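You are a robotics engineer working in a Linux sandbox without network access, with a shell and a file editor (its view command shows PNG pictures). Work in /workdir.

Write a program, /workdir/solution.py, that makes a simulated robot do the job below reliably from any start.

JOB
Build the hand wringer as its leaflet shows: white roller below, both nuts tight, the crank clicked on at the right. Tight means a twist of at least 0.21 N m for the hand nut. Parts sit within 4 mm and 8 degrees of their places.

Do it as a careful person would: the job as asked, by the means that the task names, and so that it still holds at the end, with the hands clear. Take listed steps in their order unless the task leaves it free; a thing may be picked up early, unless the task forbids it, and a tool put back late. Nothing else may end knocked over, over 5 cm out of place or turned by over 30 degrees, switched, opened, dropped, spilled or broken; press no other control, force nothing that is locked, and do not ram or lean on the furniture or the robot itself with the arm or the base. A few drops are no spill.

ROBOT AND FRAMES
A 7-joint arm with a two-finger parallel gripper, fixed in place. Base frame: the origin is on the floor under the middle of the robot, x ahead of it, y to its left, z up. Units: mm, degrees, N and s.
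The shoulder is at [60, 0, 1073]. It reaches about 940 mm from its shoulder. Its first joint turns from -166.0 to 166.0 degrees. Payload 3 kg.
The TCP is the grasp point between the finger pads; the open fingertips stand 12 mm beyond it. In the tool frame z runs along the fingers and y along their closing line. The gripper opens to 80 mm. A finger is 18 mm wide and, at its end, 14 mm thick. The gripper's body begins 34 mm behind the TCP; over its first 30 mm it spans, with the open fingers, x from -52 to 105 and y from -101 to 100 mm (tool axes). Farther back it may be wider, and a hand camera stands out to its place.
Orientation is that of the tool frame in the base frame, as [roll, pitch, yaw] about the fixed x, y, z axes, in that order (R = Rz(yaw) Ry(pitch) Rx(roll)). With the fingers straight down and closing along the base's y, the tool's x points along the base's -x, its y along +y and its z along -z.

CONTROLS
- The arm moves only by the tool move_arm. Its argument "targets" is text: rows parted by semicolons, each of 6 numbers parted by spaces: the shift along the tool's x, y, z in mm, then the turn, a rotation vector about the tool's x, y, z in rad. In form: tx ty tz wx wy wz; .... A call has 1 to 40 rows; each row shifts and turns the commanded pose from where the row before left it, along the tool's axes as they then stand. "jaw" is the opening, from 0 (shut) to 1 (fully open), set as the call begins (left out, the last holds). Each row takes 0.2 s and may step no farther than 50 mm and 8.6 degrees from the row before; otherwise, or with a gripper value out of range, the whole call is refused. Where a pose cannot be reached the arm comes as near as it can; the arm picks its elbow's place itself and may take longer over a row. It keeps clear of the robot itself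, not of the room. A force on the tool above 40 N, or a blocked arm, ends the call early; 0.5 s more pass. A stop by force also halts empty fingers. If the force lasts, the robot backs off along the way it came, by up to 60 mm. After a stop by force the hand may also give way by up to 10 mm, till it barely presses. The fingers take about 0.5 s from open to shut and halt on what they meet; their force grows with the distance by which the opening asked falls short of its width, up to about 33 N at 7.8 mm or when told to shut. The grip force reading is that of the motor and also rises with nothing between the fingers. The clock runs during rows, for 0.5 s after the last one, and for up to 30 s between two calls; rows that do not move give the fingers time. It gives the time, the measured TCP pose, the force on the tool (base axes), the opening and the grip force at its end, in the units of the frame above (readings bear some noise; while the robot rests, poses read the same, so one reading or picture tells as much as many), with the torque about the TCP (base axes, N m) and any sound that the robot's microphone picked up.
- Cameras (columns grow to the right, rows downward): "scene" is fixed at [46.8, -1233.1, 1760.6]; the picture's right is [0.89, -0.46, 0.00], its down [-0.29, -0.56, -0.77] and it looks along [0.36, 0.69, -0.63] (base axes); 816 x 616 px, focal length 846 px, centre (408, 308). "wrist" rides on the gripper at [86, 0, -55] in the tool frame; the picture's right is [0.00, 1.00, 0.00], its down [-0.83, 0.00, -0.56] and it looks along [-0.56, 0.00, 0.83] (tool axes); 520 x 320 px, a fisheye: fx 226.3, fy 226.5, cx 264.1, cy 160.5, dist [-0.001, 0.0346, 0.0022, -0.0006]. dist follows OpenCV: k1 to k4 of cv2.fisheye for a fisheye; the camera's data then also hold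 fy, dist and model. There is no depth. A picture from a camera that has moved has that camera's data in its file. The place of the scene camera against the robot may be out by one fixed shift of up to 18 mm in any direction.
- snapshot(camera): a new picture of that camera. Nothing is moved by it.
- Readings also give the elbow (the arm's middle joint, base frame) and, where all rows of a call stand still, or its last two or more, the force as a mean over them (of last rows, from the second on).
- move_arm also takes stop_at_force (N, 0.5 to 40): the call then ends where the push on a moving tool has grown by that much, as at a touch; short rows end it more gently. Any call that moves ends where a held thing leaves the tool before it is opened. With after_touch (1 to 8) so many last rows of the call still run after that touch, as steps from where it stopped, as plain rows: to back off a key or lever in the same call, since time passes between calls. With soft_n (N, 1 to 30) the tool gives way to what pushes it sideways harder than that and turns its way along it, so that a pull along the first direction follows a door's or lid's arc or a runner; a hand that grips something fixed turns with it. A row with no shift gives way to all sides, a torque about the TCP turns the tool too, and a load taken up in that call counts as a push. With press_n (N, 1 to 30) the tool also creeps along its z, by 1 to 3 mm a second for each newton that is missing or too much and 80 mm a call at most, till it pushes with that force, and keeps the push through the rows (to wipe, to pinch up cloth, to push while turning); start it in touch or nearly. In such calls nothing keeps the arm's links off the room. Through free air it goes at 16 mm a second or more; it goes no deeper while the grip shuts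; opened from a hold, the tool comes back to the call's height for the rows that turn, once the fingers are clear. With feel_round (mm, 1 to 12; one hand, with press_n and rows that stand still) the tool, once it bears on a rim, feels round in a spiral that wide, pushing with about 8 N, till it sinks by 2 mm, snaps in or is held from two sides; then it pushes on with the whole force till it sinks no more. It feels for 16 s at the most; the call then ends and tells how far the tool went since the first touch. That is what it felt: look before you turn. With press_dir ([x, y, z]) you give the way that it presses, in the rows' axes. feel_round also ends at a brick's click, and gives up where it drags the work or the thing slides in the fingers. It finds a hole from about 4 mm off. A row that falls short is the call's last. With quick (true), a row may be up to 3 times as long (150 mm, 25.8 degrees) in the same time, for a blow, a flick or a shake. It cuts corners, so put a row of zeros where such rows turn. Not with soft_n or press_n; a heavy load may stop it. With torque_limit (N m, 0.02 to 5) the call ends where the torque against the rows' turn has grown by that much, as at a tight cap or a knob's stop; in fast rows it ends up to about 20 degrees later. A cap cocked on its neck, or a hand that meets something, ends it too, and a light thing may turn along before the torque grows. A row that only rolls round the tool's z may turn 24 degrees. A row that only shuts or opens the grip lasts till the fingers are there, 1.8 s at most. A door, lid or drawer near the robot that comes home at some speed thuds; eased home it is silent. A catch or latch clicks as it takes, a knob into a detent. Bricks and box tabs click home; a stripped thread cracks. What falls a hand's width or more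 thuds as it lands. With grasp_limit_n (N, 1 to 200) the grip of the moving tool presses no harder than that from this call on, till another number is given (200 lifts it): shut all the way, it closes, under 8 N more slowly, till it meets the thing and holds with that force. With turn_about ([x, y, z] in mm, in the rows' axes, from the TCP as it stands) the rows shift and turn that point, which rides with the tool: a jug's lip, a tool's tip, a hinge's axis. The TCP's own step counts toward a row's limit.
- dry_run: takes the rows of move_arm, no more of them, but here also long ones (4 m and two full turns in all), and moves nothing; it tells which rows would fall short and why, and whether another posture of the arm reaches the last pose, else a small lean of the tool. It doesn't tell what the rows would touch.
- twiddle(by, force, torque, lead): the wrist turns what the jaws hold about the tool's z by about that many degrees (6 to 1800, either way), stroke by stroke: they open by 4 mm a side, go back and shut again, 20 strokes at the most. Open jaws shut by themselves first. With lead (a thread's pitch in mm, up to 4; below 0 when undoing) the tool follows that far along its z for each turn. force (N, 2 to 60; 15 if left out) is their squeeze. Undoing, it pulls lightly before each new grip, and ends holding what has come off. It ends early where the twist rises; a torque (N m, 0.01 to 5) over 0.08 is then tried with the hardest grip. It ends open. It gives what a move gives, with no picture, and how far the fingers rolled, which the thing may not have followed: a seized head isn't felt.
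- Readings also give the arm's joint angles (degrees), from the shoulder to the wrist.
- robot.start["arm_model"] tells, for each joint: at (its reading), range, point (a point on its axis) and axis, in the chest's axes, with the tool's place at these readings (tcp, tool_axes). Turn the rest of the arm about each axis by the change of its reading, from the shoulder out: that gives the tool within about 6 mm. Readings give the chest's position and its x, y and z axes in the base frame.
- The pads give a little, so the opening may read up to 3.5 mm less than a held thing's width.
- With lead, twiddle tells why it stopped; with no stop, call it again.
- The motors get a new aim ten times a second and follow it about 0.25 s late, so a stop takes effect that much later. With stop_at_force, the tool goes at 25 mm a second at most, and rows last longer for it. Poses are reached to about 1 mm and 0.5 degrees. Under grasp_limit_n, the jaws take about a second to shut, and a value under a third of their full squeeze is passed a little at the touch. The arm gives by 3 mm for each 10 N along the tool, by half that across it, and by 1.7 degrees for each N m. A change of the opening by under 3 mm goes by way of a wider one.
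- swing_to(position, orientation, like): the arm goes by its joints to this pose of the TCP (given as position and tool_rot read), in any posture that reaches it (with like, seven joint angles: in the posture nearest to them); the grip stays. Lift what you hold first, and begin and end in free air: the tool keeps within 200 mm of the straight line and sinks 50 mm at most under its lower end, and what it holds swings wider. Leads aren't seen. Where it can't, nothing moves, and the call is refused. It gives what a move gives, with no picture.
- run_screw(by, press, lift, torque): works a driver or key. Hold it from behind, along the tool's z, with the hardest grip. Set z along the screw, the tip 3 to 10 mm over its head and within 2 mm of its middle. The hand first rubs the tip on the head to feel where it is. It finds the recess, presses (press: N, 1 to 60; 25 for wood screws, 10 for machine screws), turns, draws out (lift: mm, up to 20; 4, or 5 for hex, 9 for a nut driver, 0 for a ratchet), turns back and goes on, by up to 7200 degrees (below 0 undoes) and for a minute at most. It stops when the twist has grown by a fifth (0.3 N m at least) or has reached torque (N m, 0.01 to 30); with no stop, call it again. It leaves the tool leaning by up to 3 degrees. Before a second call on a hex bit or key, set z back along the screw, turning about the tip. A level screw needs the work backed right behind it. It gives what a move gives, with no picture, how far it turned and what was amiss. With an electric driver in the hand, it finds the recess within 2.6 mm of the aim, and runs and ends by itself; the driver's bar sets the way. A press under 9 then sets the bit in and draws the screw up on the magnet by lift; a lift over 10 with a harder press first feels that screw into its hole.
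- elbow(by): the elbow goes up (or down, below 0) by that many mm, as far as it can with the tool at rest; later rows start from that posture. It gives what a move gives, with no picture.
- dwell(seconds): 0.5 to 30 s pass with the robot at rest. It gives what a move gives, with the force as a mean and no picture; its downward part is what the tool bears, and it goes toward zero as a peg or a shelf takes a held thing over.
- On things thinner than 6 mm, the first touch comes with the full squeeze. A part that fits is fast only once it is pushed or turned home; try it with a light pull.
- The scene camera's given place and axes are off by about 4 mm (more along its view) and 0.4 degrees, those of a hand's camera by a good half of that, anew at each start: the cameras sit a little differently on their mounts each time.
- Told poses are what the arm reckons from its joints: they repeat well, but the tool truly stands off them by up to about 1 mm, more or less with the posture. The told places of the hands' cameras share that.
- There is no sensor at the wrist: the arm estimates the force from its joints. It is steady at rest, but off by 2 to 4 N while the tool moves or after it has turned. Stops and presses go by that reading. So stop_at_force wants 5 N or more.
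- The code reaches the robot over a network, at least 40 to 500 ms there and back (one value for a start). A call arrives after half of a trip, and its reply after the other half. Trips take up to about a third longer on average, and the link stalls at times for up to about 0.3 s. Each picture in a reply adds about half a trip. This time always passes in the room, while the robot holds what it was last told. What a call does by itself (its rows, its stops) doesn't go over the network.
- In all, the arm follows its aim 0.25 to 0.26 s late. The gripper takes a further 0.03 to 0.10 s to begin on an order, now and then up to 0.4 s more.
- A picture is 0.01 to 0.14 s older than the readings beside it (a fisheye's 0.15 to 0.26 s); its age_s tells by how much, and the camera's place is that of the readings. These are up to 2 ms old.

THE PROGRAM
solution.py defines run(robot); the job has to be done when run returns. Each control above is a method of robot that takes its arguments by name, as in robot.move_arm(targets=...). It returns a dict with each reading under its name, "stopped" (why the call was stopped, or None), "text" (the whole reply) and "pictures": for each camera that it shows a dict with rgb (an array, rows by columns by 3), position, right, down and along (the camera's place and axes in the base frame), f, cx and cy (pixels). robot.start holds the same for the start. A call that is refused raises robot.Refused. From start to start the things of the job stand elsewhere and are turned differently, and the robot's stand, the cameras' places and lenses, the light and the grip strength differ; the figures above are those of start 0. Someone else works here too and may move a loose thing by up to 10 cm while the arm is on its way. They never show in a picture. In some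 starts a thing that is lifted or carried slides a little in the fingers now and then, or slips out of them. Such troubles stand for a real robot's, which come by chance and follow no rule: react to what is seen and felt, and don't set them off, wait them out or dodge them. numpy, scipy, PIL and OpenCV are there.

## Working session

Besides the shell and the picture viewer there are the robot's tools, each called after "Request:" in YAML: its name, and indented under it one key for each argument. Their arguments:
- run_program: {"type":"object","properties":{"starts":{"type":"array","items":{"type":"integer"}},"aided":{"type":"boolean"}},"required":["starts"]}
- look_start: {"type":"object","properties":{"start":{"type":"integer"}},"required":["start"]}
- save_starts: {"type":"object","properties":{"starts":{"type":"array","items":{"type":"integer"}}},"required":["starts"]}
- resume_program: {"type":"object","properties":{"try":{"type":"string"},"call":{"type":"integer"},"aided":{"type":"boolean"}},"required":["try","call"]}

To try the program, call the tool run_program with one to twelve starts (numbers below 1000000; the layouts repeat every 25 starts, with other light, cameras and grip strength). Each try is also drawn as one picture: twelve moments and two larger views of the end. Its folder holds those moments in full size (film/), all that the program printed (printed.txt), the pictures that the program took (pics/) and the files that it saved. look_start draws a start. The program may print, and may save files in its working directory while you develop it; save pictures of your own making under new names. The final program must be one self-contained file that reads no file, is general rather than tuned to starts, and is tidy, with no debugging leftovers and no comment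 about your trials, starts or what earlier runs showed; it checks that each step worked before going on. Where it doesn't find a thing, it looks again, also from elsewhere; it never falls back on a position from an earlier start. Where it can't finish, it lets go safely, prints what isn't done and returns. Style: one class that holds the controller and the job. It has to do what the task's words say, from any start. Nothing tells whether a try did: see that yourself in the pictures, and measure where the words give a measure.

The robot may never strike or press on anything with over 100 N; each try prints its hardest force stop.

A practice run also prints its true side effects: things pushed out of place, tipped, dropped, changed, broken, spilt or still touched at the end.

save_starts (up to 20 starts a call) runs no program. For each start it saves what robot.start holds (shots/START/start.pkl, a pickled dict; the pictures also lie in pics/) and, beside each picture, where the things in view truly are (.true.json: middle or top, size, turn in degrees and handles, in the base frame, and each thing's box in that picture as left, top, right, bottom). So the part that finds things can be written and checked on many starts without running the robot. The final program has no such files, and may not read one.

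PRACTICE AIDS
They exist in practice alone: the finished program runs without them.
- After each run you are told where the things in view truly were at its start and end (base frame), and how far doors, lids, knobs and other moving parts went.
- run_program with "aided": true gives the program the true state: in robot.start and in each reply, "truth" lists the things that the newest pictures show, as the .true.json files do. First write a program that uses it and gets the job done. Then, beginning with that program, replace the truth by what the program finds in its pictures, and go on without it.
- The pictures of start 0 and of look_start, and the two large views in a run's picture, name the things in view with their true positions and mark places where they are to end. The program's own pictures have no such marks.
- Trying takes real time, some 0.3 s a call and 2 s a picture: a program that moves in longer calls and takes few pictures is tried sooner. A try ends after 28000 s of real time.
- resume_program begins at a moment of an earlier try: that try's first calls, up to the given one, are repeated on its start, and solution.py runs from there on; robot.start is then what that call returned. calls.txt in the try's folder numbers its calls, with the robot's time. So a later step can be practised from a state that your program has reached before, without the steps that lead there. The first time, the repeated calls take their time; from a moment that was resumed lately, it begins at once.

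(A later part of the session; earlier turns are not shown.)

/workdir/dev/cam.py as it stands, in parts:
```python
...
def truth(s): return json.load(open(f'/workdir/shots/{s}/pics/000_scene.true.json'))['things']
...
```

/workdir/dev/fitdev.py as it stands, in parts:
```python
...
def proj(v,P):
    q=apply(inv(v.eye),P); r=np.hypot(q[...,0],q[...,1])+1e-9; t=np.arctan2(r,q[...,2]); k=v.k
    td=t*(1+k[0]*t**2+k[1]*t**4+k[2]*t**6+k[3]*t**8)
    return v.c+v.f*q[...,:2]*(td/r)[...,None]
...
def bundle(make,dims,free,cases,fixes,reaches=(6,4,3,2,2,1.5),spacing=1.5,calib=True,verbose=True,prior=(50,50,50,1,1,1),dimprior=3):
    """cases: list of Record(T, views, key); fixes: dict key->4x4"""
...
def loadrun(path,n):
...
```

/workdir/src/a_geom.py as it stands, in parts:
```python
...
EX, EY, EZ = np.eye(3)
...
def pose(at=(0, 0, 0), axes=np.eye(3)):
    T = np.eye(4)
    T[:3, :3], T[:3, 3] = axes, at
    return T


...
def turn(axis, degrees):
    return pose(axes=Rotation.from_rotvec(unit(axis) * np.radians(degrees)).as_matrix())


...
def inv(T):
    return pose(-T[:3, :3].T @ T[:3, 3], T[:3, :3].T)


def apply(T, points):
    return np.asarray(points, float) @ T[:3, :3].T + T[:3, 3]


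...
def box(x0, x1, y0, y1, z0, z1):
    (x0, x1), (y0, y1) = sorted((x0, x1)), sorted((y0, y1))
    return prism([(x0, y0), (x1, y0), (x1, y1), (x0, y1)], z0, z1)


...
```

View /workdir/v/a.png

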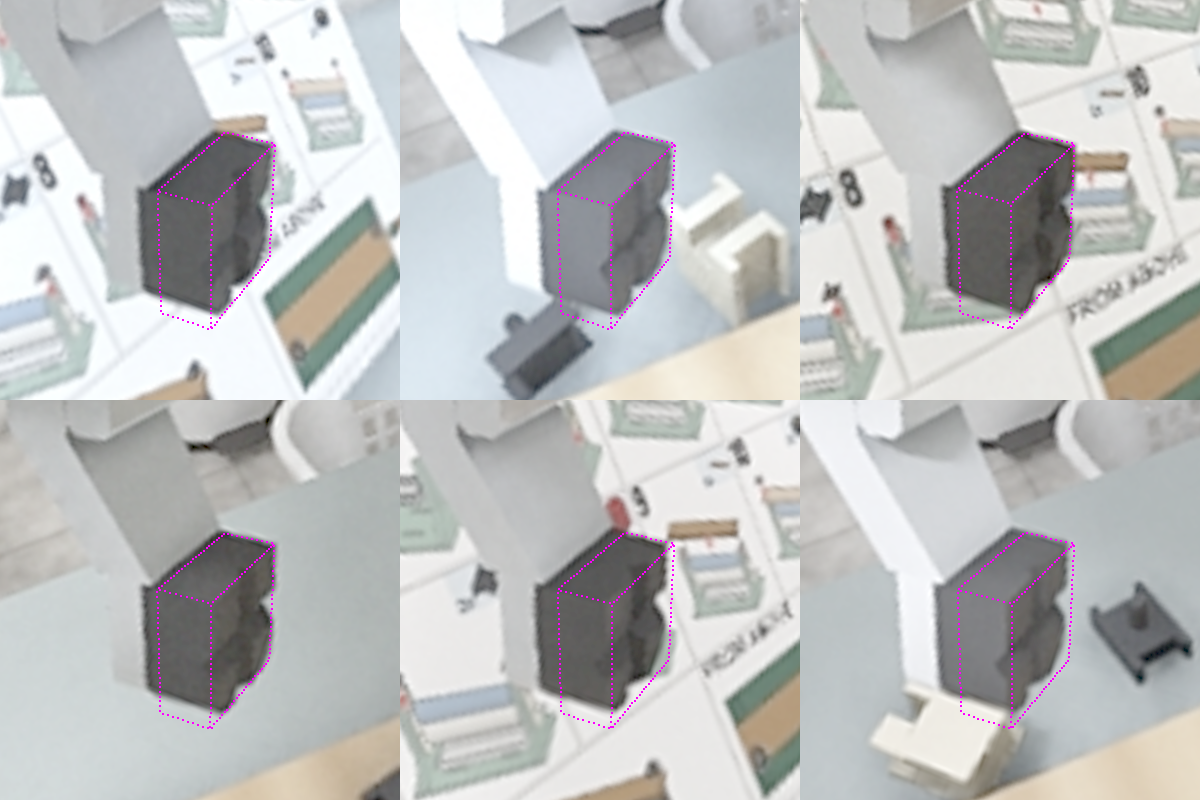

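```bash
cd /workdir/dev && cat > f6.py <<'EOF'
from fitdev import *
import glob, fitdev
runs={}
for p in sorted(glob.glob('../runs/00[67]_start*')):
    n=int(p.split('start')[1]); runs[n]=loadrun(p,n)
def fing(d): return [box(-8.7,8.7,s*(40+d.a),s*(40+d.b),d.z0,d.z1) for s in(1,-1)],[]
sol=fitdev.solid
def solid2(*a,**k):
    b=sol(*a,**k); y=np.abs(b.points[:,1]); keep=(y>y.min()+.8)&~((b.points[:,0]>8.6)&(b.points[:,2]<b.points[:,2].min()+.01))
    for key in 'points tangents n1 n2 smooth rim'.split(): setattr(b,key,getattr(b,key)[keep])
    return b
fitdev.solid=solid2
cases=[];fx={}
for n,(V,T,f) in runs.items():
    vs=[]
    for v in V[:11]:
        v2=Record(**vars(v)); v2.told=inv(v.tool)@v.told; v2.free=np.ones_like(v.free); vs.append(v2)
    fx[n]=f; cases.append(Record(T=np.eye(4),views=vs,key=n,prior=(1e-3,)*3+(1e-5,)*3))
d=dict(a=1,b=9,z0=-6,z1=9.5)
bundle(fing,d,['b','z0','z1'],cases,fx,reaches=(4,3,3,2),spacing=1,calib=False)
for c in cases: c.prior=(3,3,3,1e-5,1e-5,1e-5)
bundle(fing,d,['b','z0','z1'],cases,fx,reaches=(3,3,2,1.5),spacing=1,calib=False)
for c in cases: print(c.key,c.T[:3,3],'frame z',runs[c.key][1][2,3].round(2),(runs[c.key][1][2,3]+c.T[2,3]).round(2),c.views[0].width)
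print(np.mean([c.T[:3,3] for c in cases],0))
EOF
python3 f6.py
cat > col.py <<'EOF'
from fitdev import *
import glob
def px(v,P):
    uv=proj(v,P); i=np.round(uv).astype(int); ok=(i[:,0]>=0)&(i[:,0]<520)&(i[:,1]>=0)&(i[:,1]<320); i=i[ok]; i=i[v.free[i[:,1],i[:,0]]>0]
    return v.L[i[:,1],i[:,0]]
g=lambda *a:np.stack(np.meshgrid(*a),-1).reshape(-1,3)
ims=[];allp={}
cols={'board':(200,150,60),'table':(0,200,200),'bearing block':(255,255,255),'pressure pad':(255,0,255),'hand nut':(150,0,255),'buffer':(255,0,0),'top beam':(255,80,0),'drain pan':(120,120,120),'drive roller':(255,255,0),'frame':(0,255,0),'top roller':(60,60,255)}
for p in sorted(glob.glob('../runs/00[67]_start*')):
    n=int(p.split('start')[1]); V,T,f=loadrun(p,n); refs=[]
    for v in V:
        v.L=np.log(cv2.GaussianBlur(v.rgb.astype(np.float32),(0,0),.8)+8)
        B=px(v,apply(T,g(np.r_[-430:-160:12,160:430:12],np.arange(-240,70,12),[0]))); ref=np.median(B,0)
        Tb=px(v,apply(T,g(np.r_[-500:-300:15,330:560:15],np.arange(130,250,15),[-12])))
        refs.append(np.r_[np.exp(ref)-8,np.median(Tb,0)-ref if len(Tb) else [np.nan]*3])
        allp.setdefault('board',[]).append(B[::8]-ref); allp.setdefault('table',[]).append(Tb[::4]-ref)
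        allp.setdefault('frame',[]).append(px(v,apply(T,g([-80,0,80],[-20,20],[12])))-ref)
        for t in C.truth(n%25):
            if t['name'] not in cols or np.linalg.norm(v.eye[:3,3]-t['centre'])>380 or (n==9 and t['name']=='buffer'): continue
            P=g([-7,7],[-7,7],[-5,4])*(1.3 if 'nut' in t['name'] or 'block' in t['name'] else .9)
            if 'beam' in t['name'] or 'pan' in t['name']: P=g(np.arange(-80,81,20),[-15,0,15],[0])
            allp.setdefault(t['name'],[]).append(px(v,apply(pose(t['centre'])@turn(EZ,t['yaw']),P))-ref)
    refs=np.array(refs); print(n,np.nanmedian(refs,0),refs[:,1].min().round(),refs[:,1].max().round())
im=np.zeros((700,1400,3),np.uint8)
for k in cols:
    a=np.concatenate(allp[k]); F=np.c_[a[:,1],a[:,0]-a[:,1],a[:,2]-a[:,1]]; print(k,len(a),*[np.percentile(F[:,i],[5,25,50,75,95]) for i in range(3)])
    F=F[np.random.permutation(len(F))[:2500]]
    for o,x,y in((0,F[:,1]*400+400,550-F[:,2]*400),(700,(F[:,2]-F[:,1])*300+250,200-F[:,0]*220)):
        im[np.clip(y,0,699).astype(int),o+np.clip(x,0,699).astype(int)]=cols[k]
cv2.imwrite('../v/a.png',im[...,::-1])
EOF
python3 col.py
```

```text
n 11132 wrms 0.346 b=9.45(0.03) z0=-5.22(0.04) z1=9.60(0.05)
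n 10406 wrms 0.144 b=9.58(0.49) z0=-4.73(0.92) z1=9.50(0.99)
15 [ 0.45 -0.2  -0.08] frame z 742.34 742.25 79.9
6 [-0.25 -0.28  0.31] frame z 742.79 743.1 80.0
9 [-0.21 -0.15 -0.68] frame z 740.91 740.24 80.0
0 [0.22 0.85 1.06] frame z 741.96 743.02 80.0
1 [ 0.29  0.52 -1.93] frame z 743.56 741.63 80.1
14 [-0.12 -0.06  0.43] frame z 742.43 742.86 79.9
17 [-0.36 -0.06 -0.  ] frame z 740.44 740.44 80.0
20 [-0.15  0.36  2.11] frame z 741.57 743.68 79.9
37 [ 0.42 -0.06 -0.33] frame z 743.75 743.42 80.0
4 [ 0.51  0.45 -0.04] frame z 742.8 742.76 80.0
7 [ 0.47  0.13 -0.46] frame z 743.52 743.06 79.9
[0.11 0.14 0.04]
15 [200.26 182.04 151.08  -0.26  -0.05   0.21] 111.0 201.0
6 [141.77 117.67  87.8   -0.23  -0.02   0.22] 83.0 156.0
9 [139.28 112.32  83.45  -0.18   0.05   0.26] 86.0 157.0
0 [171.17 145.78 113.14  -0.26  -0.07   0.18] 76.0 176.0
1 [153.99 129.52  92.94  -0.28  -0.06   0.2 ] 89.0 166.0
14 [139.62 118.57  91.98  -0.2    0.02   0.28] 89.0 144.0
17 [157.54 131.37  99.79  -0.17   0.08   0.36] 96.0 156.0
20 [142.   122.46  91.41  -0.25  -0.01   0.27] 76.0 148.0
37 [165.11 139.67 104.3   -0.3   -0.07   0.21] 63.0 175.0
4 [169.75 142.99 106.91  -0.14   0.1    0.36] 112.0 173.0
7 [159.44 132.53 100.18  -0.33  -0.12   0.11] 94.0 158.0
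board 19136 [-1.05 -0.25 -0.    0.13  0.34] [-0.4  -0.04 -0.01  0.01  0.08] [-0.12 -0.03  0.    0.03  0.19]
table 5423 [-0.81 -0.18 -0.01  0.15  0.38] [-0.51 -0.25 -0.23 -0.21 -0.12] [-0.04  0.21  0.25  0.27  0.31]
bearing block 2882 [-1.09 -0.53 -0.29 -0.    0.38] [-0.13 -0.1  -0.07 -0.03  0.01] [-0.11 -0.03  0.03  0.09  0.16]
pressure pad 1484 [-1.97 -1.38 -1.09 -0.74  0.09] [-0.22 -0.19 -0.17 -0.14 -0.04] [0.07 0.22 0.27 0.3  0.32]
hand nut 1415 [-1.83 -1.46 -1.25 -1.01 -0.6 ] [-0.2  -0.16 -0.11 -0.01  0.08] [-0.16  0.01  0.18  0.25  0.3 ]
buffer 1279 [-2.18 -1.77 -1.37 -0.91 -0.43] [0.38 0.62 0.77 0.89 0.99] [-0.07  0.04  0.14  0.2   0.25]
top beam 1625 [-0.68 -0.35 -0.16 -0.01  0.21] [0.01 0.05 0.08 0.11 0.16] [-0.19 -0.13 -0.09 -0.05  0.02]
drain pan 1894 [-0.61 -0.39 -0.21 -0.02  0.48] [-0.18 -0.17 -0.15 -0.13 -0.08] [0.13 0.2  0.23 0.25 0.28]
drive roller 604 [-0.06  0.2   0.32  0.45  0.59] [-0.18 -0.16 -0.15 -0.14 -0.07] [0.1  0.19 0.22 0.25 0.27]
frame 755 [-1.16 -0.71 -0.42 -0.27 -0.03] [-0.65 -0.6  -0.55 -0.48 -0.36] [-0.14 -0.02  0.03  0.06  0.11]
top roller 261 [-1.14 -0.76 -0.47 -0.26 -0.14] [-0.63 -0.61 -0.59 -0.56 -0.51] [0.58 0.64 0.67 0.69 0.71]
```

View /workdir/v/a.png

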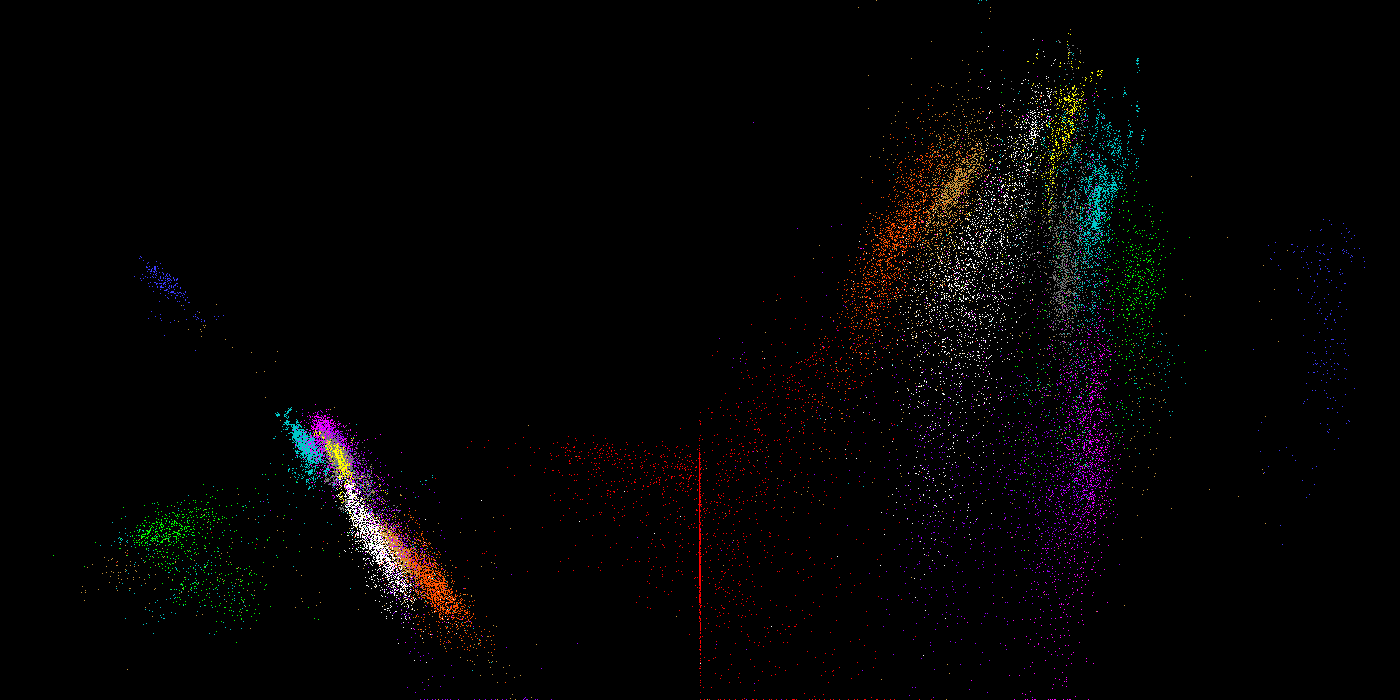

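```bash
cd /workdir && ls -la . src dev runs && cat build.py && cat src/a_geom.py
```

```text
.:
total 64
drwxr-xr-x  9 agent agent  4096 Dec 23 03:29 .
drwxr-xr-x 22 root  root   4096 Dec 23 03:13 ..
-rw-r--r--  1 agent agent   446 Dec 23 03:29 build.py
drwxr-xr-x  2 agent agent  4096 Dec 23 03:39 dev
drwxr-xr-x  2 agent agent  4096 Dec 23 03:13 pics
drwxr-xr-x 16 agent agent  4096 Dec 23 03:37 runs
drwxr-xr-x 27 agent agent  4096 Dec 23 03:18 shots
-rw-r--r--  1 agent agent 22529 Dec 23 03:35 solution.py
drwxr-xr-x  2 agent agent  4096 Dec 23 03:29 src
drwxr-xr-x  3 agent agent  4096 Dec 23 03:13 start0
drwxr-xr-x  2 agent agent  4096 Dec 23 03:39 v

dev:
total 72
drwxr-xr-x 2 agent agent 4096 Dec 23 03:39 .
drwxr-xr-x 9 agent agent 4096 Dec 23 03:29 ..
-rw-r--r-- 1 agent agent 2457 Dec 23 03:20 base.py
-rw-r--r-- 1 agent agent 2870 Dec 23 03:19 cam.py
-rw-r--r-- 1 agent agent 2258 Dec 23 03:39 col.py
-rw-r--r-- 1 agent agent 2674 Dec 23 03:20 e1.py
-rw-r--r-- 1 agent agent 2177 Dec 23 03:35 e2.py
-rw-r--r-- 1 agent agent  732 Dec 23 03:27 f1.py
-rw-r--r-- 1 agent agent  548 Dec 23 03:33 f2.py
-rw-r--r-- 1 agent agent 2470 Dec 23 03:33 f3.py
-rw-r--r-- 1 agent agent 1674 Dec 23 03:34 f4.py
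-rw-r--r-- 1 agent agent  484 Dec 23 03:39 f5.py
-rw-r--r-- 1 agent agent 1218 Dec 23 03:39 f6.py
-rw-r--r-- 1 agent agent 8343 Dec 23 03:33 fitdev.py
-rw-r--r-- 1 agent agent 1253 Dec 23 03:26 hand.py
-rw-r--r-- 1 agent agent 1058 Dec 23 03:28 k1.py

runs:
total 64
drwxr-xr-x 16 agent agent 4096 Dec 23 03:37 .
drwxr-xr-x  9 agent agent 4096 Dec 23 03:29 ..
drwxr-xr-x  3 agent agent 4096 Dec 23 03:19 003_start9
drwxr-xr-x  4 agent agent 4096 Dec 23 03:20 004_start12
drwxr-xr-x  4 agent agent 4096 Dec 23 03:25 005_start12
drwxr-xr-x  4 agent agent 4096 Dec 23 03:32 006_start15
drwxr-xr-x  4 agent agent 4096 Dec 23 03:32 006_start6
drwxr-xr-x  4 agent agent 4096 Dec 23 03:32 006_start9
drwxr-xr-x  4 agent agent 4096 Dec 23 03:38 007_start0
drwxr-xr-x  4 agent agent 4096 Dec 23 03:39 007_start1
drwxr-xr-x  4 agent agent 4096 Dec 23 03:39 007_start14
drwxr-xr-x  4 agent agent 4096 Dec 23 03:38 007_start17
drwxr-xr-x  4 agent agent 4096 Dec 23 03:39 007_start20
drwxr-xr-x  4 agent agent 4096 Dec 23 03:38 007_start37
drwxr-xr-x  4 agent agent 4096 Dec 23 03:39 007_start4
drwxr-xr-x  4 agent agent 4096 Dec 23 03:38 007_start7

src:
total 40
drwxr-xr-x 2 agent agent 4096 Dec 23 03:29 .
drwxr-xr-x 9 agent agent 4096 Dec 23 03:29 ..
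-rw-r--r-- 1 agent agent 5330 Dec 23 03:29 a_geom.py
-rw-r--r-- 1 agent agent  816 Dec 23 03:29 b_parts.py
-rw-r--r-- 1 agent agent 6285 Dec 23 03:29 c_arm.py
-rw-r--r-- 1 agent agent  298 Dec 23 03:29 d_vision.py
-rw-r--r-- 1 agent agent 7743 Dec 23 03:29 e_motion.py
import sys,glob,re
order=['a_geom','c_arm','b_parts','d_vision','e_motion']+[f[4:-3] for f in sorted(glob.glob('src/[f-z]_*.py'))]
t=''.join(''.join(l for l in open(f'src/{n}.py') if '# BUILD' not in l) for n in order)
if len(sys.argv)==1: t=''.join(l for l in t.splitlines(True) if '# DEV' not in l)
for f in sys.argv[1:]: t+='\n\n'+open(f).read()
t=re.sub(r'\n{4,}','\n\n\n',t)
open('solution.py','w').write(t); compile(t,'solution.py','exec')
"""Builds the hand wringer in the order of its leaflet.

Every part is a small solid model. Its pose, lying or held, comes from fitting the model's edges to
pictures of the hand camera. Grips are chosen by reach and clearance. Lengths are in mm, poses 4 x 4.
"""
import itertools
import time
from types import SimpleNamespace as Record

import cv2
import numpy as np
from scipy import ndimage
from scipy.spatial.transform import Rotation

EX, EY, EZ = np.eye(3)


# ---------------------------------------------------------------- poses

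def unit(v):
    v = np.asarray(v, float)
    return v / (np.linalg.norm(v, axis=-1, keepdims=True) + 1e-12)


def pose(at=(0, 0, 0), axes=np.eye(3)):
    T = np.eye(4)
    T[:3, :3], T[:3, 3] = axes, at
    return T


def shift(x=0.0, y=0.0, z=0.0):
    return pose((x, y, z))


def turn(axis, degrees):
    return pose(axes=Rotation.from_rotvec(unit(axis) * np.radians(degrees)).as_matrix())


def twist(step):
    """The pose for a shift and a rotation vector."""
    return pose(step[:3], Rotation.from_rotvec(step[3:]).as_matrix())


def untwist(T):
    return np.r_[T[:3, 3], Rotation.from_matrix(T[:3, :3]).as_rotvec()]


def inv(T):
    return pose(-T[:3, :3].T @ T[:3, 3], T[:3, :3].T)


def apply(T, points):
    return np.asarray(points, float) @ T[:3, :3].T + T[:3, 3]


def gap(A, B):
    """Distance and angle (degrees) between two poses."""
    step = untwist(inv(A) @ B)
    return np.linalg.norm(step[:3]), np.degrees(np.linalg.norm(step[3:]))


def between(A, B, share):
    step = untwist(inv(A) @ B)
    return A @ twist(step * share)


def aimed(z, x, at=(0, 0, 0)):
    """The pose with this z axis and its x axis as near to x as can be."""
    z = unit(z)
    x = unit(np.asarray(x, float) - np.dot(x, z) * z)
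    return pose(at, np.column_stack([x, np.cross(z, x), z]))


def angle(a, b):
    return np.degrees(np.arccos(np.clip(np.dot(unit(a), unit(b)), -1, 1)))


def heading(v):
    return np.degrees(np.arctan2(v[1], v[0]))


# ---------------------------------------------------------------- solids

def prism(outline, low, high, axis=2, smooth=False):
    """A convex outline (counter-clockwise) drawn out along an axis."""
    outline = np.asarray(outline, float)
    order = np.argsort([(axis + 1) % 3, (axis + 2) % 3, axis])
    lift = lambda flat, level: np.c_[flat, np.full(len(flat), level)][:, order]
    foot, top, along = lift(outline, low), lift(outline, high), np.eye(3)[axis]
    side = unit(np.cross(np.roll(foot, -1, 0) - foot, along))
    edges = []
    for i in range(len(outline)):
        j = (i + 1) % len(outline)
        edges += [(foot[i], foot[j], side[i], -along, False), (top[i], top[j], side[i], along, False),
                  (foot[j], top[j], side[i], side[j], smooth)]
    return Record(corners=np.r_[foot, top], edges=edges, normals=np.r_[side, [-along, along]],
                  levels=np.r_[(side * foot).sum(1), -low, high])


def box(x0, x1, y0, y1, z0, z1):
    (x0, x1), (y0, y1) = sorted((x0, x1)), sorted((y0, y1))
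    return prism([(x0, y0), (x1, y0), (x1, y1), (x0, y1)], z0, z1)


def rod(radius, low, high, at=(0, 0), axis=2, sides=24):
    a = np.arange(sides) * 2 * np.pi / sides
    return prism(np.c_[np.cos(a), np.sin(a)] * radius + at, low, high, axis, smooth=sides > 8)


def solid(pieces, bores=(), spacing=1.5):
    """A union of convex pieces, with points along its true edges and along the rims of its bores."""
    body = Record(pieces=pieces, normals=np.concatenate([p.normals for p in pieces]),
                  levels=np.concatenate([p.levels for p in pieces]),
                  first=np.cumsum([0] + [len(p.levels) for p in pieces[:-1]]),
                  corners=np.concatenate([p.corners for p in pieces]))
    rows = []
    for is_rim, group in enumerate((pieces, bores)):
        for a, b, n1, n2, smooth in (edge for piece in group for edge in piece.edges):
            if is_rim and smooth:
                continue
            count = max(1, round(np.linalg.norm(b - a) / spacing))
            rows += [np.r_[a + (b - a) * (k + 0.5) / count, unit(b - a), n2 if is_rim else n1, n2, smooth, is_rim]
                     for k in range(count)]
    rows = np.array(rows)
    at, n1, n2 = rows[:, :3], rows[:, 6:9], rows[:, 9:12]
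    across = unit(n1 - n2)
    covered = [inside(body, at + 0.1 * d) for d in (across, -across, unit(n1 + n2))]
    flush = (covered[0] != covered[1]) & ~covered[2]
    rows = rows[~(flush | (covered[0] & covered[1])) | (rows[:, 13] > 0)]
    body.points, body.tangents, body.n1, body.n2 = (rows[:, k:k + 3] for k in (0, 3, 6, 9))
    body.smooth, body.rim = rows[:, 12] > 0, rows[:, 13] > 0
    return body


def inside(body, points):
    return (np.maximum.reduceat(points @ body.normals.T - body.levels, body.first, 1) < 0).any(1)


def blocked(body, eye, points, reach):
    """Which rays from the eye to the points meet the body within reach (1 is at the point)."""
    rate = ((points - eye) @ body.normals.T).astype(np.float32)
    rate[np.abs(rate) < 1e-6] = 1e-6
    t = (body.levels - body.normals @ eye).astype(np.float32) / rate
    enter = np.maximum.reduceat(np.where(rate < 0, t, 0), body.first, 1)
    leave = np.minimum.reduceat(np.where(rate > 0, t, np.inf), body.first, 1)
    return (enter < np.minimum(leave, np.reshape(reach, (-1, 1)))).any(1)
```

```bash
cd /workdir && cat src/c_arm.py src/b_parts.py src/d_vision.py src/e_motion.py
```

```text
from a_geom import *  # BUILD


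# ---------------------------------------------------------------- kinematics

def read_arm(start):
    model = start["arm_model"]
    chest = pose(start["chest position"], np.transpose(start["chest axes"]))
    tool = chest @ pose(model["tcp"], np.transpose(model["tool_axes"]))
    axes = unit(np.array(model["axis"]) @ chest[:3, :3].T)
    cross = np.array([np.cross(np.eye(3), a) for a in axes])
    low, high = np.transpose(model["range"])
    return Record(at=np.array(model["at"]), points=apply(chest, model["point"]), axes=axes, cross=cross,
                  tool=twist(untwist(tool)), low=np.maximum(low, [-999, -999, -999, 30, -999, -999, -999]), high=high)


def forward(arm, joints):
    """Tool poses, joint points and joint axes for rows of joint angles."""
    a = np.radians(np.atleast_2d(joints) - arm.at)
    R, p = np.tile(np.eye(3), (len(a), 1, 1)), np.zeros((len(a), 3))
    points, axes = np.empty((2, len(a), 7, 3))
    for i, K in enumerate(arm.cross):
        points[:, i], axes[:, i] = R @ arm.points[i] + p, R @ arm.axes[i]
        R = R @ (np.eye(3) + np.sin(a[:, i, None, None]) * K + (1 - np.cos(a[:, i, None, None])) * (K @ K))
        p = points[:, i] - R @ arm.points[i]
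    T = np.tile(np.eye(4), (len(a), 1, 1))
    T[:, :3, :3], T[:, :3, 3] = R, p
    return T @ arm.tool, points, axes


def solve(arm, targets, seeds, rounds=12, free=(1, 1, 1, 1, 1, 1, 1), spare=0.0, wrap=False):
    """Damped least squares from the seeds. Gives the joint angles and how far each pose is missed."""
    targets = np.reshape(targets, (-1, 4, 4))
    q = np.array(np.broadcast_to(seeds, (len(targets), 7)), float)
    lever = 200.0
    for k in range(rounds + 1):
        T, points, axes = forward(arm, q)
        spin = Rotation.from_matrix(targets[:, :3, :3] @ T[:, :3, :3].transpose(0, 2, 1)).as_rotvec()
        error = np.c_[targets[:, :3, 3] - T[:, :3, 3], lever * spin]
        miss = np.linalg.norm(error, axis=1)
        if k == rounds or miss.max() < 0.05:
            break
        J = np.concatenate([np.cross(axes, T[:, None, :3, 3] - points), lever * axes], 2) * np.reshape(free, (7, 1))
        error *= np.minimum(1, 120 / (miss + 1e-9))[:, None]
        damping = (20 + 15 * np.minimum(miss, 120))[:, None, None] * np.eye(6)
        q += np.degrees(J @ np.linalg.solve(J.transpose(0, 2, 1) @ J + damping, error[..., None]))[..., 0]
        count = 6 if wrap else 7
        q[:, :count] = np.clip(q, arm.low + spare, arm.high - spare)[:, :count]
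    if wrap:
        middle = (arm.low[6] + arm.high[6]) / 2
        q[:, 6] = (q[:, 6] - middle + 180) % 360 - 180 + middle
    return q, miss


def postures(arm, targets):
    """Elbow-up joint angles for each pose, and the degrees left to the nearest limit (below 0: out of reach)."""
    targets = np.reshape(targets, (-1, 4, 4))
    wrist = targets[:, :3, 3] - 207 * targets[:, :3, 2] - arm.points[1]
    seeds = np.tile([0.0, 20, 0, 110, 0, 50, 0], (len(targets), 1))
    seeds[:, 0] = heading(wrist.T)
    q, miss = solve(arm, targets, seeds, 30, free=(1, 1, 0, 1, 1, 1, 1), wrap=True)
    return q, np.where(miss < 0.5, leeway(arm, q), -miss)


def leeway(arm, q):
    return np.minimum(q - arm.low, arm.high - q).min(-1)


# ---------------------------------------------------------------- clearance

def crate(x0, x1, y0, y1, z0, z1):
    """A box as 3 x 5 numbers: its axes, its middle and its half sizes."""
    low, high = np.array([x0, y0, z0], float), np.array([x1, y1, z1], float)
    return np.c_[np.eye(3), (low + high) / 2, np.abs(high - low) / 2]


def moved(T, crates):
    """Crates carried along by one pose or by each of several."""
    T, crates = np.asarray(T)[..., None, :, :], np.asarray(crates)
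    out = T[..., :3, :3] @ crates
    out[..., 3] += T[..., :3, 3]
    out[..., 4] = crates[..., 4]
    return out


def round_crates(radius, low, high, at=(0, 0)):
    """Three crates that make up a six-sided bar along z."""
    bar = [crate(-radius * 0.577, radius * 0.577, -radius, radius, low, high)]
    return [moved(shift(*at) @ turn(EZ, a), bar)[0] for a in (0, 60, 120)]


def separation(movers, fixed, most=30.0):
    """For each set of moving crates, the least distance to the fixed ones (by separating axes)."""
    result = np.full(len(movers), most)
    local = np.einsum("nkmi,mij->nkmj", movers[:, :, None, :, 3] - fixed[:, :, 3], fixed[:, :, :3])
    apart = np.linalg.norm(np.maximum(np.abs(local) - fixed[:, :, 4], 0), axis=-1)
    n, k, m = np.nonzero(apart < np.linalg.norm(movers[..., 4], axis=-1)[..., None] + most)
    a, b = movers[n, k], fixed[m]
    for by_edges in (False, True):
        A, B = a[:, :, :3].transpose(0, 2, 1), b[:, :, :3].transpose(0, 2, 1)
        axes = np.cross(A[:, :, None], B[:, None]).reshape(-1, 9, 3) if by_edges else np.concatenate([A, B], 1)
        axes = unit(axes + 1e-9)
        spans = np.abs(axes @ a[:, :, :3]) @ a[:, :, 4:] + np.abs(axes @ b[:, :, :3]) @ b[:, :, 4:]
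        widest = (np.abs(axes @ (a - b)[:, :, 3:4]) - spans)[..., 0].max(1)
        best = np.maximum(widest, best) if by_edges else widest
        close = best < most
        a, b, n, best = a[close], b[close], n[close], best[close]
    np.minimum.at(result, n, best)
    return result


def hand_crates(opening):
    half = opening / 2
    fingers = [crate(-wide, wide, side * (half + inner), side * (half + outer), low, high) for side in (1, -1)
               for wide, inner, outer, low, high in ((9, 0, 14.5, 0, 12), (9.5, 0, 18, -8, 0),
                                                     (10.5, 3, 23, -20, -8), (11, 3, 27, -36, -20))]
    return np.array(fingers + [
        crate(-21, 21, -101, 101, -50, -34), crate(-27, 27, -102, 102, -70, -50), crate(-32, 32, -104, 104, -100, -70),
        crate(-53, -28, -22, 22, -89, -44), crate(74, 111, -14, 14, -84, -46), crate(30, 80, -6, 6, -95, -62),
        crate(-46, 46, -92, 100, -155, -100), crate(-48, 48, -48, 48, -260, -155)])


def forearm_crates(points, axes):
    """The forearm and the wrist housing, from the joints' points and axes."""
    T = np.tile(np.eye(4), (len(points), 1, 1))
    T[:, :3] = np.stack([np.cross(axes[:, 5], axes[:, 4]), axes[:, 5], axes[:, 4], points[:, 5]], -1)
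    return moved(T, [crate(-55, 55, -125, 56, -330, 54)])
from c_arm import *  # BUILD

POST_X, STUD_Y, POST_TOP, STUD_TOP, SILL, DECK = 125.0, 20.5, 158.0, 187.0, 44.0, 12.0
BOARD_THICK = 12.0
FRAME_CRATES = np.array([crate(-145, 145, -65, 65, 0, DECK)] + [c for s in (1, -1) for c in (
    crate(s * 117, s * 133, -28, 28, DECK, SILL), crate(s * 121, s * 129, s * 16.5, s * 24.5, POST_TOP, STUD_TOP),
    *(crate(s * 117, s * 133, g * y0, g * y1, DECK, top) for g in (1, -1)
      for y0, y1, top in ((13, 28, POST_TOP), (28, 43, 56), (43, 59, 35))))])
ROOM_CRATES = np.array([
    crate(-1500, 1500, -210, 700, -100, -BOARD_THICK), crate(-440, 440, -165, 165, -BOARD_THICK, 0),
    *moved(shift(0, 195, -BOARD_THICK) @ turn(EX, -22), [crate(-290, 300, 0, 100, 0, 300)]),
    *(crate(x - 7, x + 7, y - 12, y + 12, 0, 23) for x in (-POST_X, POST_X) for y in (-45, -120))])
from b_parts import *  # BUILD


def camera_pose(picture):
    return twist(untwist(pose(picture["position"], np.column_stack([picture[k] for k in ("right", "down", "along")]))))


def hand_view(picture, tool, mount, width):
    return Record(pic=picture, tool=tool, eye=tool @ mount, width=width)
from d_vision import *  # BUILD


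class Trouble(Exception):
    """A step did not go as planned."""


class Wringer:
    """The controller and the job."""

    def __init__(self, robot):
        self.robot = robot
        self.arm = read_arm(robot.start)
        self.note(robot.start)
        self.told_mount = inv(self.tool) @ camera_pose(robot.start["pictures"]["wrist"])
        self.mount = self.told_mount.copy()
        self.jaw = 80.0
        self.frame = self.board = self.held = None
        self.loose, self.built = [], {}

    # ------------------------------------------------------------ moving

    def note(self, reply):
        self.reply = reply
        self.tool = pose(reply["position"], Rotation.from_euler("xyz", reply["tool_rot"], degrees=True).as_matrix())
        self.joints, self.force = np.array(reply["joint angles"]), np.array(reply["contact_force"])
        self.width = reply["width"]
        return reply["stopped"]

    def move(self, *targets, speed=150.0, rest=0, opening=None, **options):
        """Straight lines through the poses, then rows of rest. Gives the reason for a stop, if any."""
        rows, here = [], self.tool
        for target in targets:
            distance, degrees = gap(here, target)
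            count = int(max(distance / (0.2 * speed), degrees / 7.5)) + 1
            path = [between(here, target, k / count) for k in range(count + 1)]
            rows += [untwist(inv(a) @ b) for a, b in zip(path, path[1:])]
            here = target
        rows += [np.zeros(6)] * rest
        if opening is not None:
            self.jaw = opening
            options["jaw"] = float(np.clip(opening / 80, 0, 1))
        for first in range(0, len(rows), 40):
            text = "; ".join(" ".join(f"{value:.5f}" for value in row) for row in rows[first:first + 40])
            if self.note(self.robot.move_arm(targets=text, **options)):
                break
        return self.reply["stopped"]

    def obstacles(self, without=()):
        things = [part for part in self.loose + list(self.built.values()) if not any(part is w for w in without)]
        column = moved(pose(self.arm.points[1]), [crate(-100, 100, -100, 100, -400, 100)])
        return np.concatenate([column, moved(self.board, ROOM_CRATES), moved(self.frame, FRAME_CRATES)]
                              + [moved(part.pose, part.kind.crates) for part in things])

    def clearance(self, tools, opening, load=None, without=(), joints=None):
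        """Room round the hand at each tool pose. load is what it holds, as crates in the tool frame."""
        own = hand_crates(opening) if load is None else np.concatenate([hand_crates(opening), load])
        movers = moved(np.reshape(tools, (-1, 4, 4)), own)
        if joints is not None:
            movers = np.concatenate([movers, forearm_crates(*forward(self.arm, joints)[1:])], 1)
        fixed = self.obstacles(without)
        return np.concatenate([separation(movers[k:k + 100], fixed) for k in range(0, len(movers), 100)])

    def load(self):
        return moved(self.held.in_hand, self.held.kind.crates) if self.held else None

    def route(self, goal):
        """Postures that lead to the goal posture, no higher than it takes to pass clear of everything."""
        ends = np.array([self.joints, goal])
        tools = forward(self.arm, ends)[0]
        best = None
        for height in self.board[2, 3] + np.array([-100, 90, 130, 180, 230, 270, 310, 350, 400]):
            raised = tools.copy()
            raised[:, 2, 3] = np.maximum(tools[:, 2, 3], height)
            middle = solve(self.arm, raised, ends, 25, free=(1, 1, 0, 1, 1, 1, 1), spare=4)[0]
            stops = [ends[0], *middle[tools[:, 2, 3] < height - 5], ends[1]]
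            path = np.concatenate([np.linspace(a, b, int(np.abs((b - a) * [1, 1, 1, 1, .4, .4, .3]).max() / 1.5) + 3)
                                   for a, b in zip(stops, stops[1:])])
            along = forward(self.arm, path)[0]
            room = self.clearance(along, self.width, self.load(), joints=path)
            away = np.linalg.norm(along[:, None, :3, 3] - tools[:, :3, 3], axis=2)
            spare = (room - np.minimum(22, (room[[0, -1]] - 3 + 0.06 * away).min(1))).min()
            if best is None or spare > best[0] + 0.5:
                best = spare, stops[1:], room.min() - min(room[0], room[-1], 4)
            if spare >= 0:
                return stops[1:]
        if best[2] < -1:
            raise Trouble("there is no clear way for the arm")
        return best[1]

    def travel(self, target, goal=None):
        """Goes through free air to a pose, arriving in the elbow-up posture or in the one given."""
        if goal is None:
            (goal,), (room,) = postures(self.arm, target)
            if room < 0:
                raise Trouble("a pose is out of reach")
        stops = self.route(goal)
        for stop in stops:
            start = self.joints
            legs = int(np.abs((stop - start) * [1, 1, 1, 1, .5, .5, .2]).max() / 50) + 1
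            for k in range(1, legs + 1):
                joints = start + (stop - start) * k / legs
                self.swing(target if stop is stops[-1] and k == legs else forward(self.arm, joints)[0][0], joints)

    def swing(self, target, joints):
        angles = Rotation.from_matrix(target[:3, :3]).as_euler("xyz", degrees=True)
        try:
            stopped = self.note(self.robot.swing_to(position=target[:3, 3].tolist(), orientation=angles.tolist(),
                                                    like=joints.tolist()))
        except self.robot.Refused:
            stopped = self.move(target)
        if stopped or gap(self.tool, target)[0] > 12:
            raise Trouble(f"the arm did not get there ({stopped})")

    # ------------------------------------------------------------ looking

    def look(self):
        """A picture of the hand camera, once the arm has come to rest."""
        time.sleep(0.35)
        picture = self.robot.snapshot(camera="wrist")["pictures"]["wrist"]
        self.tool = camera_pose(picture) @ inv(self.told_mount)
        return hand_view(picture, self.tool, self.mount, self.width)

    def look_at(self, point, distance, facing=None, unlike=None, lean=0.0):
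        """Takes a picture of a point from that far. facing is the wanted heading of the view, unlike one to avoid;
        lean tips the camera toward looking straight down."""
        outward = unit((point - self.arm.points[1]) * [1, 1, 0])
        spot = apply(self.mount, distance * unit([0, -0.1, 1]))
        tools, cost = [], []
        for yaw, tilt, pitch in itertools.product(range(0, 360, 15), (0, -12, 12, 24, 36), {lean, lean / 2, 0.0}):
            T = turn(np.cross(outward, EZ), tilt) @ turn(EZ, yaw) @ aimed(-EZ, -EX) @ turn(EY, pitch)
            tools.append(pose(point - apply(T, spot)) @ T)
            off = lambda other: abs((yaw - other + 180) % 360 - 180)
            cost.append(abs(tilt) + abs(pitch - lean) + (0 if facing is None else off(facing))
                        + (0 if unlike is None else 2 * max(0, 80 - off(unlike))))
        tools, cost = np.array(tools), np.array(cost)
        joints, room = postures(self.arm, tools)
        good = np.flatnonzero(room > 4)
        if len(good):
            good = good[self.clearance(tools[good], self.width, self.load(), joints=joints[good]) > 18]
        if not len(good):
            if distance > 500:
                raise Trouble("a place cannot be looked at")
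            return self.look_at(point, distance + 50, facing, unlike, lean)
        cost += 0.08 * np.abs(joints - self.joints).max(1) + np.maximum(0, 20 - room)
        best = good[cost[good].argmin()]
        self.travel(tools[best], joints[best])
        return self.look()
```

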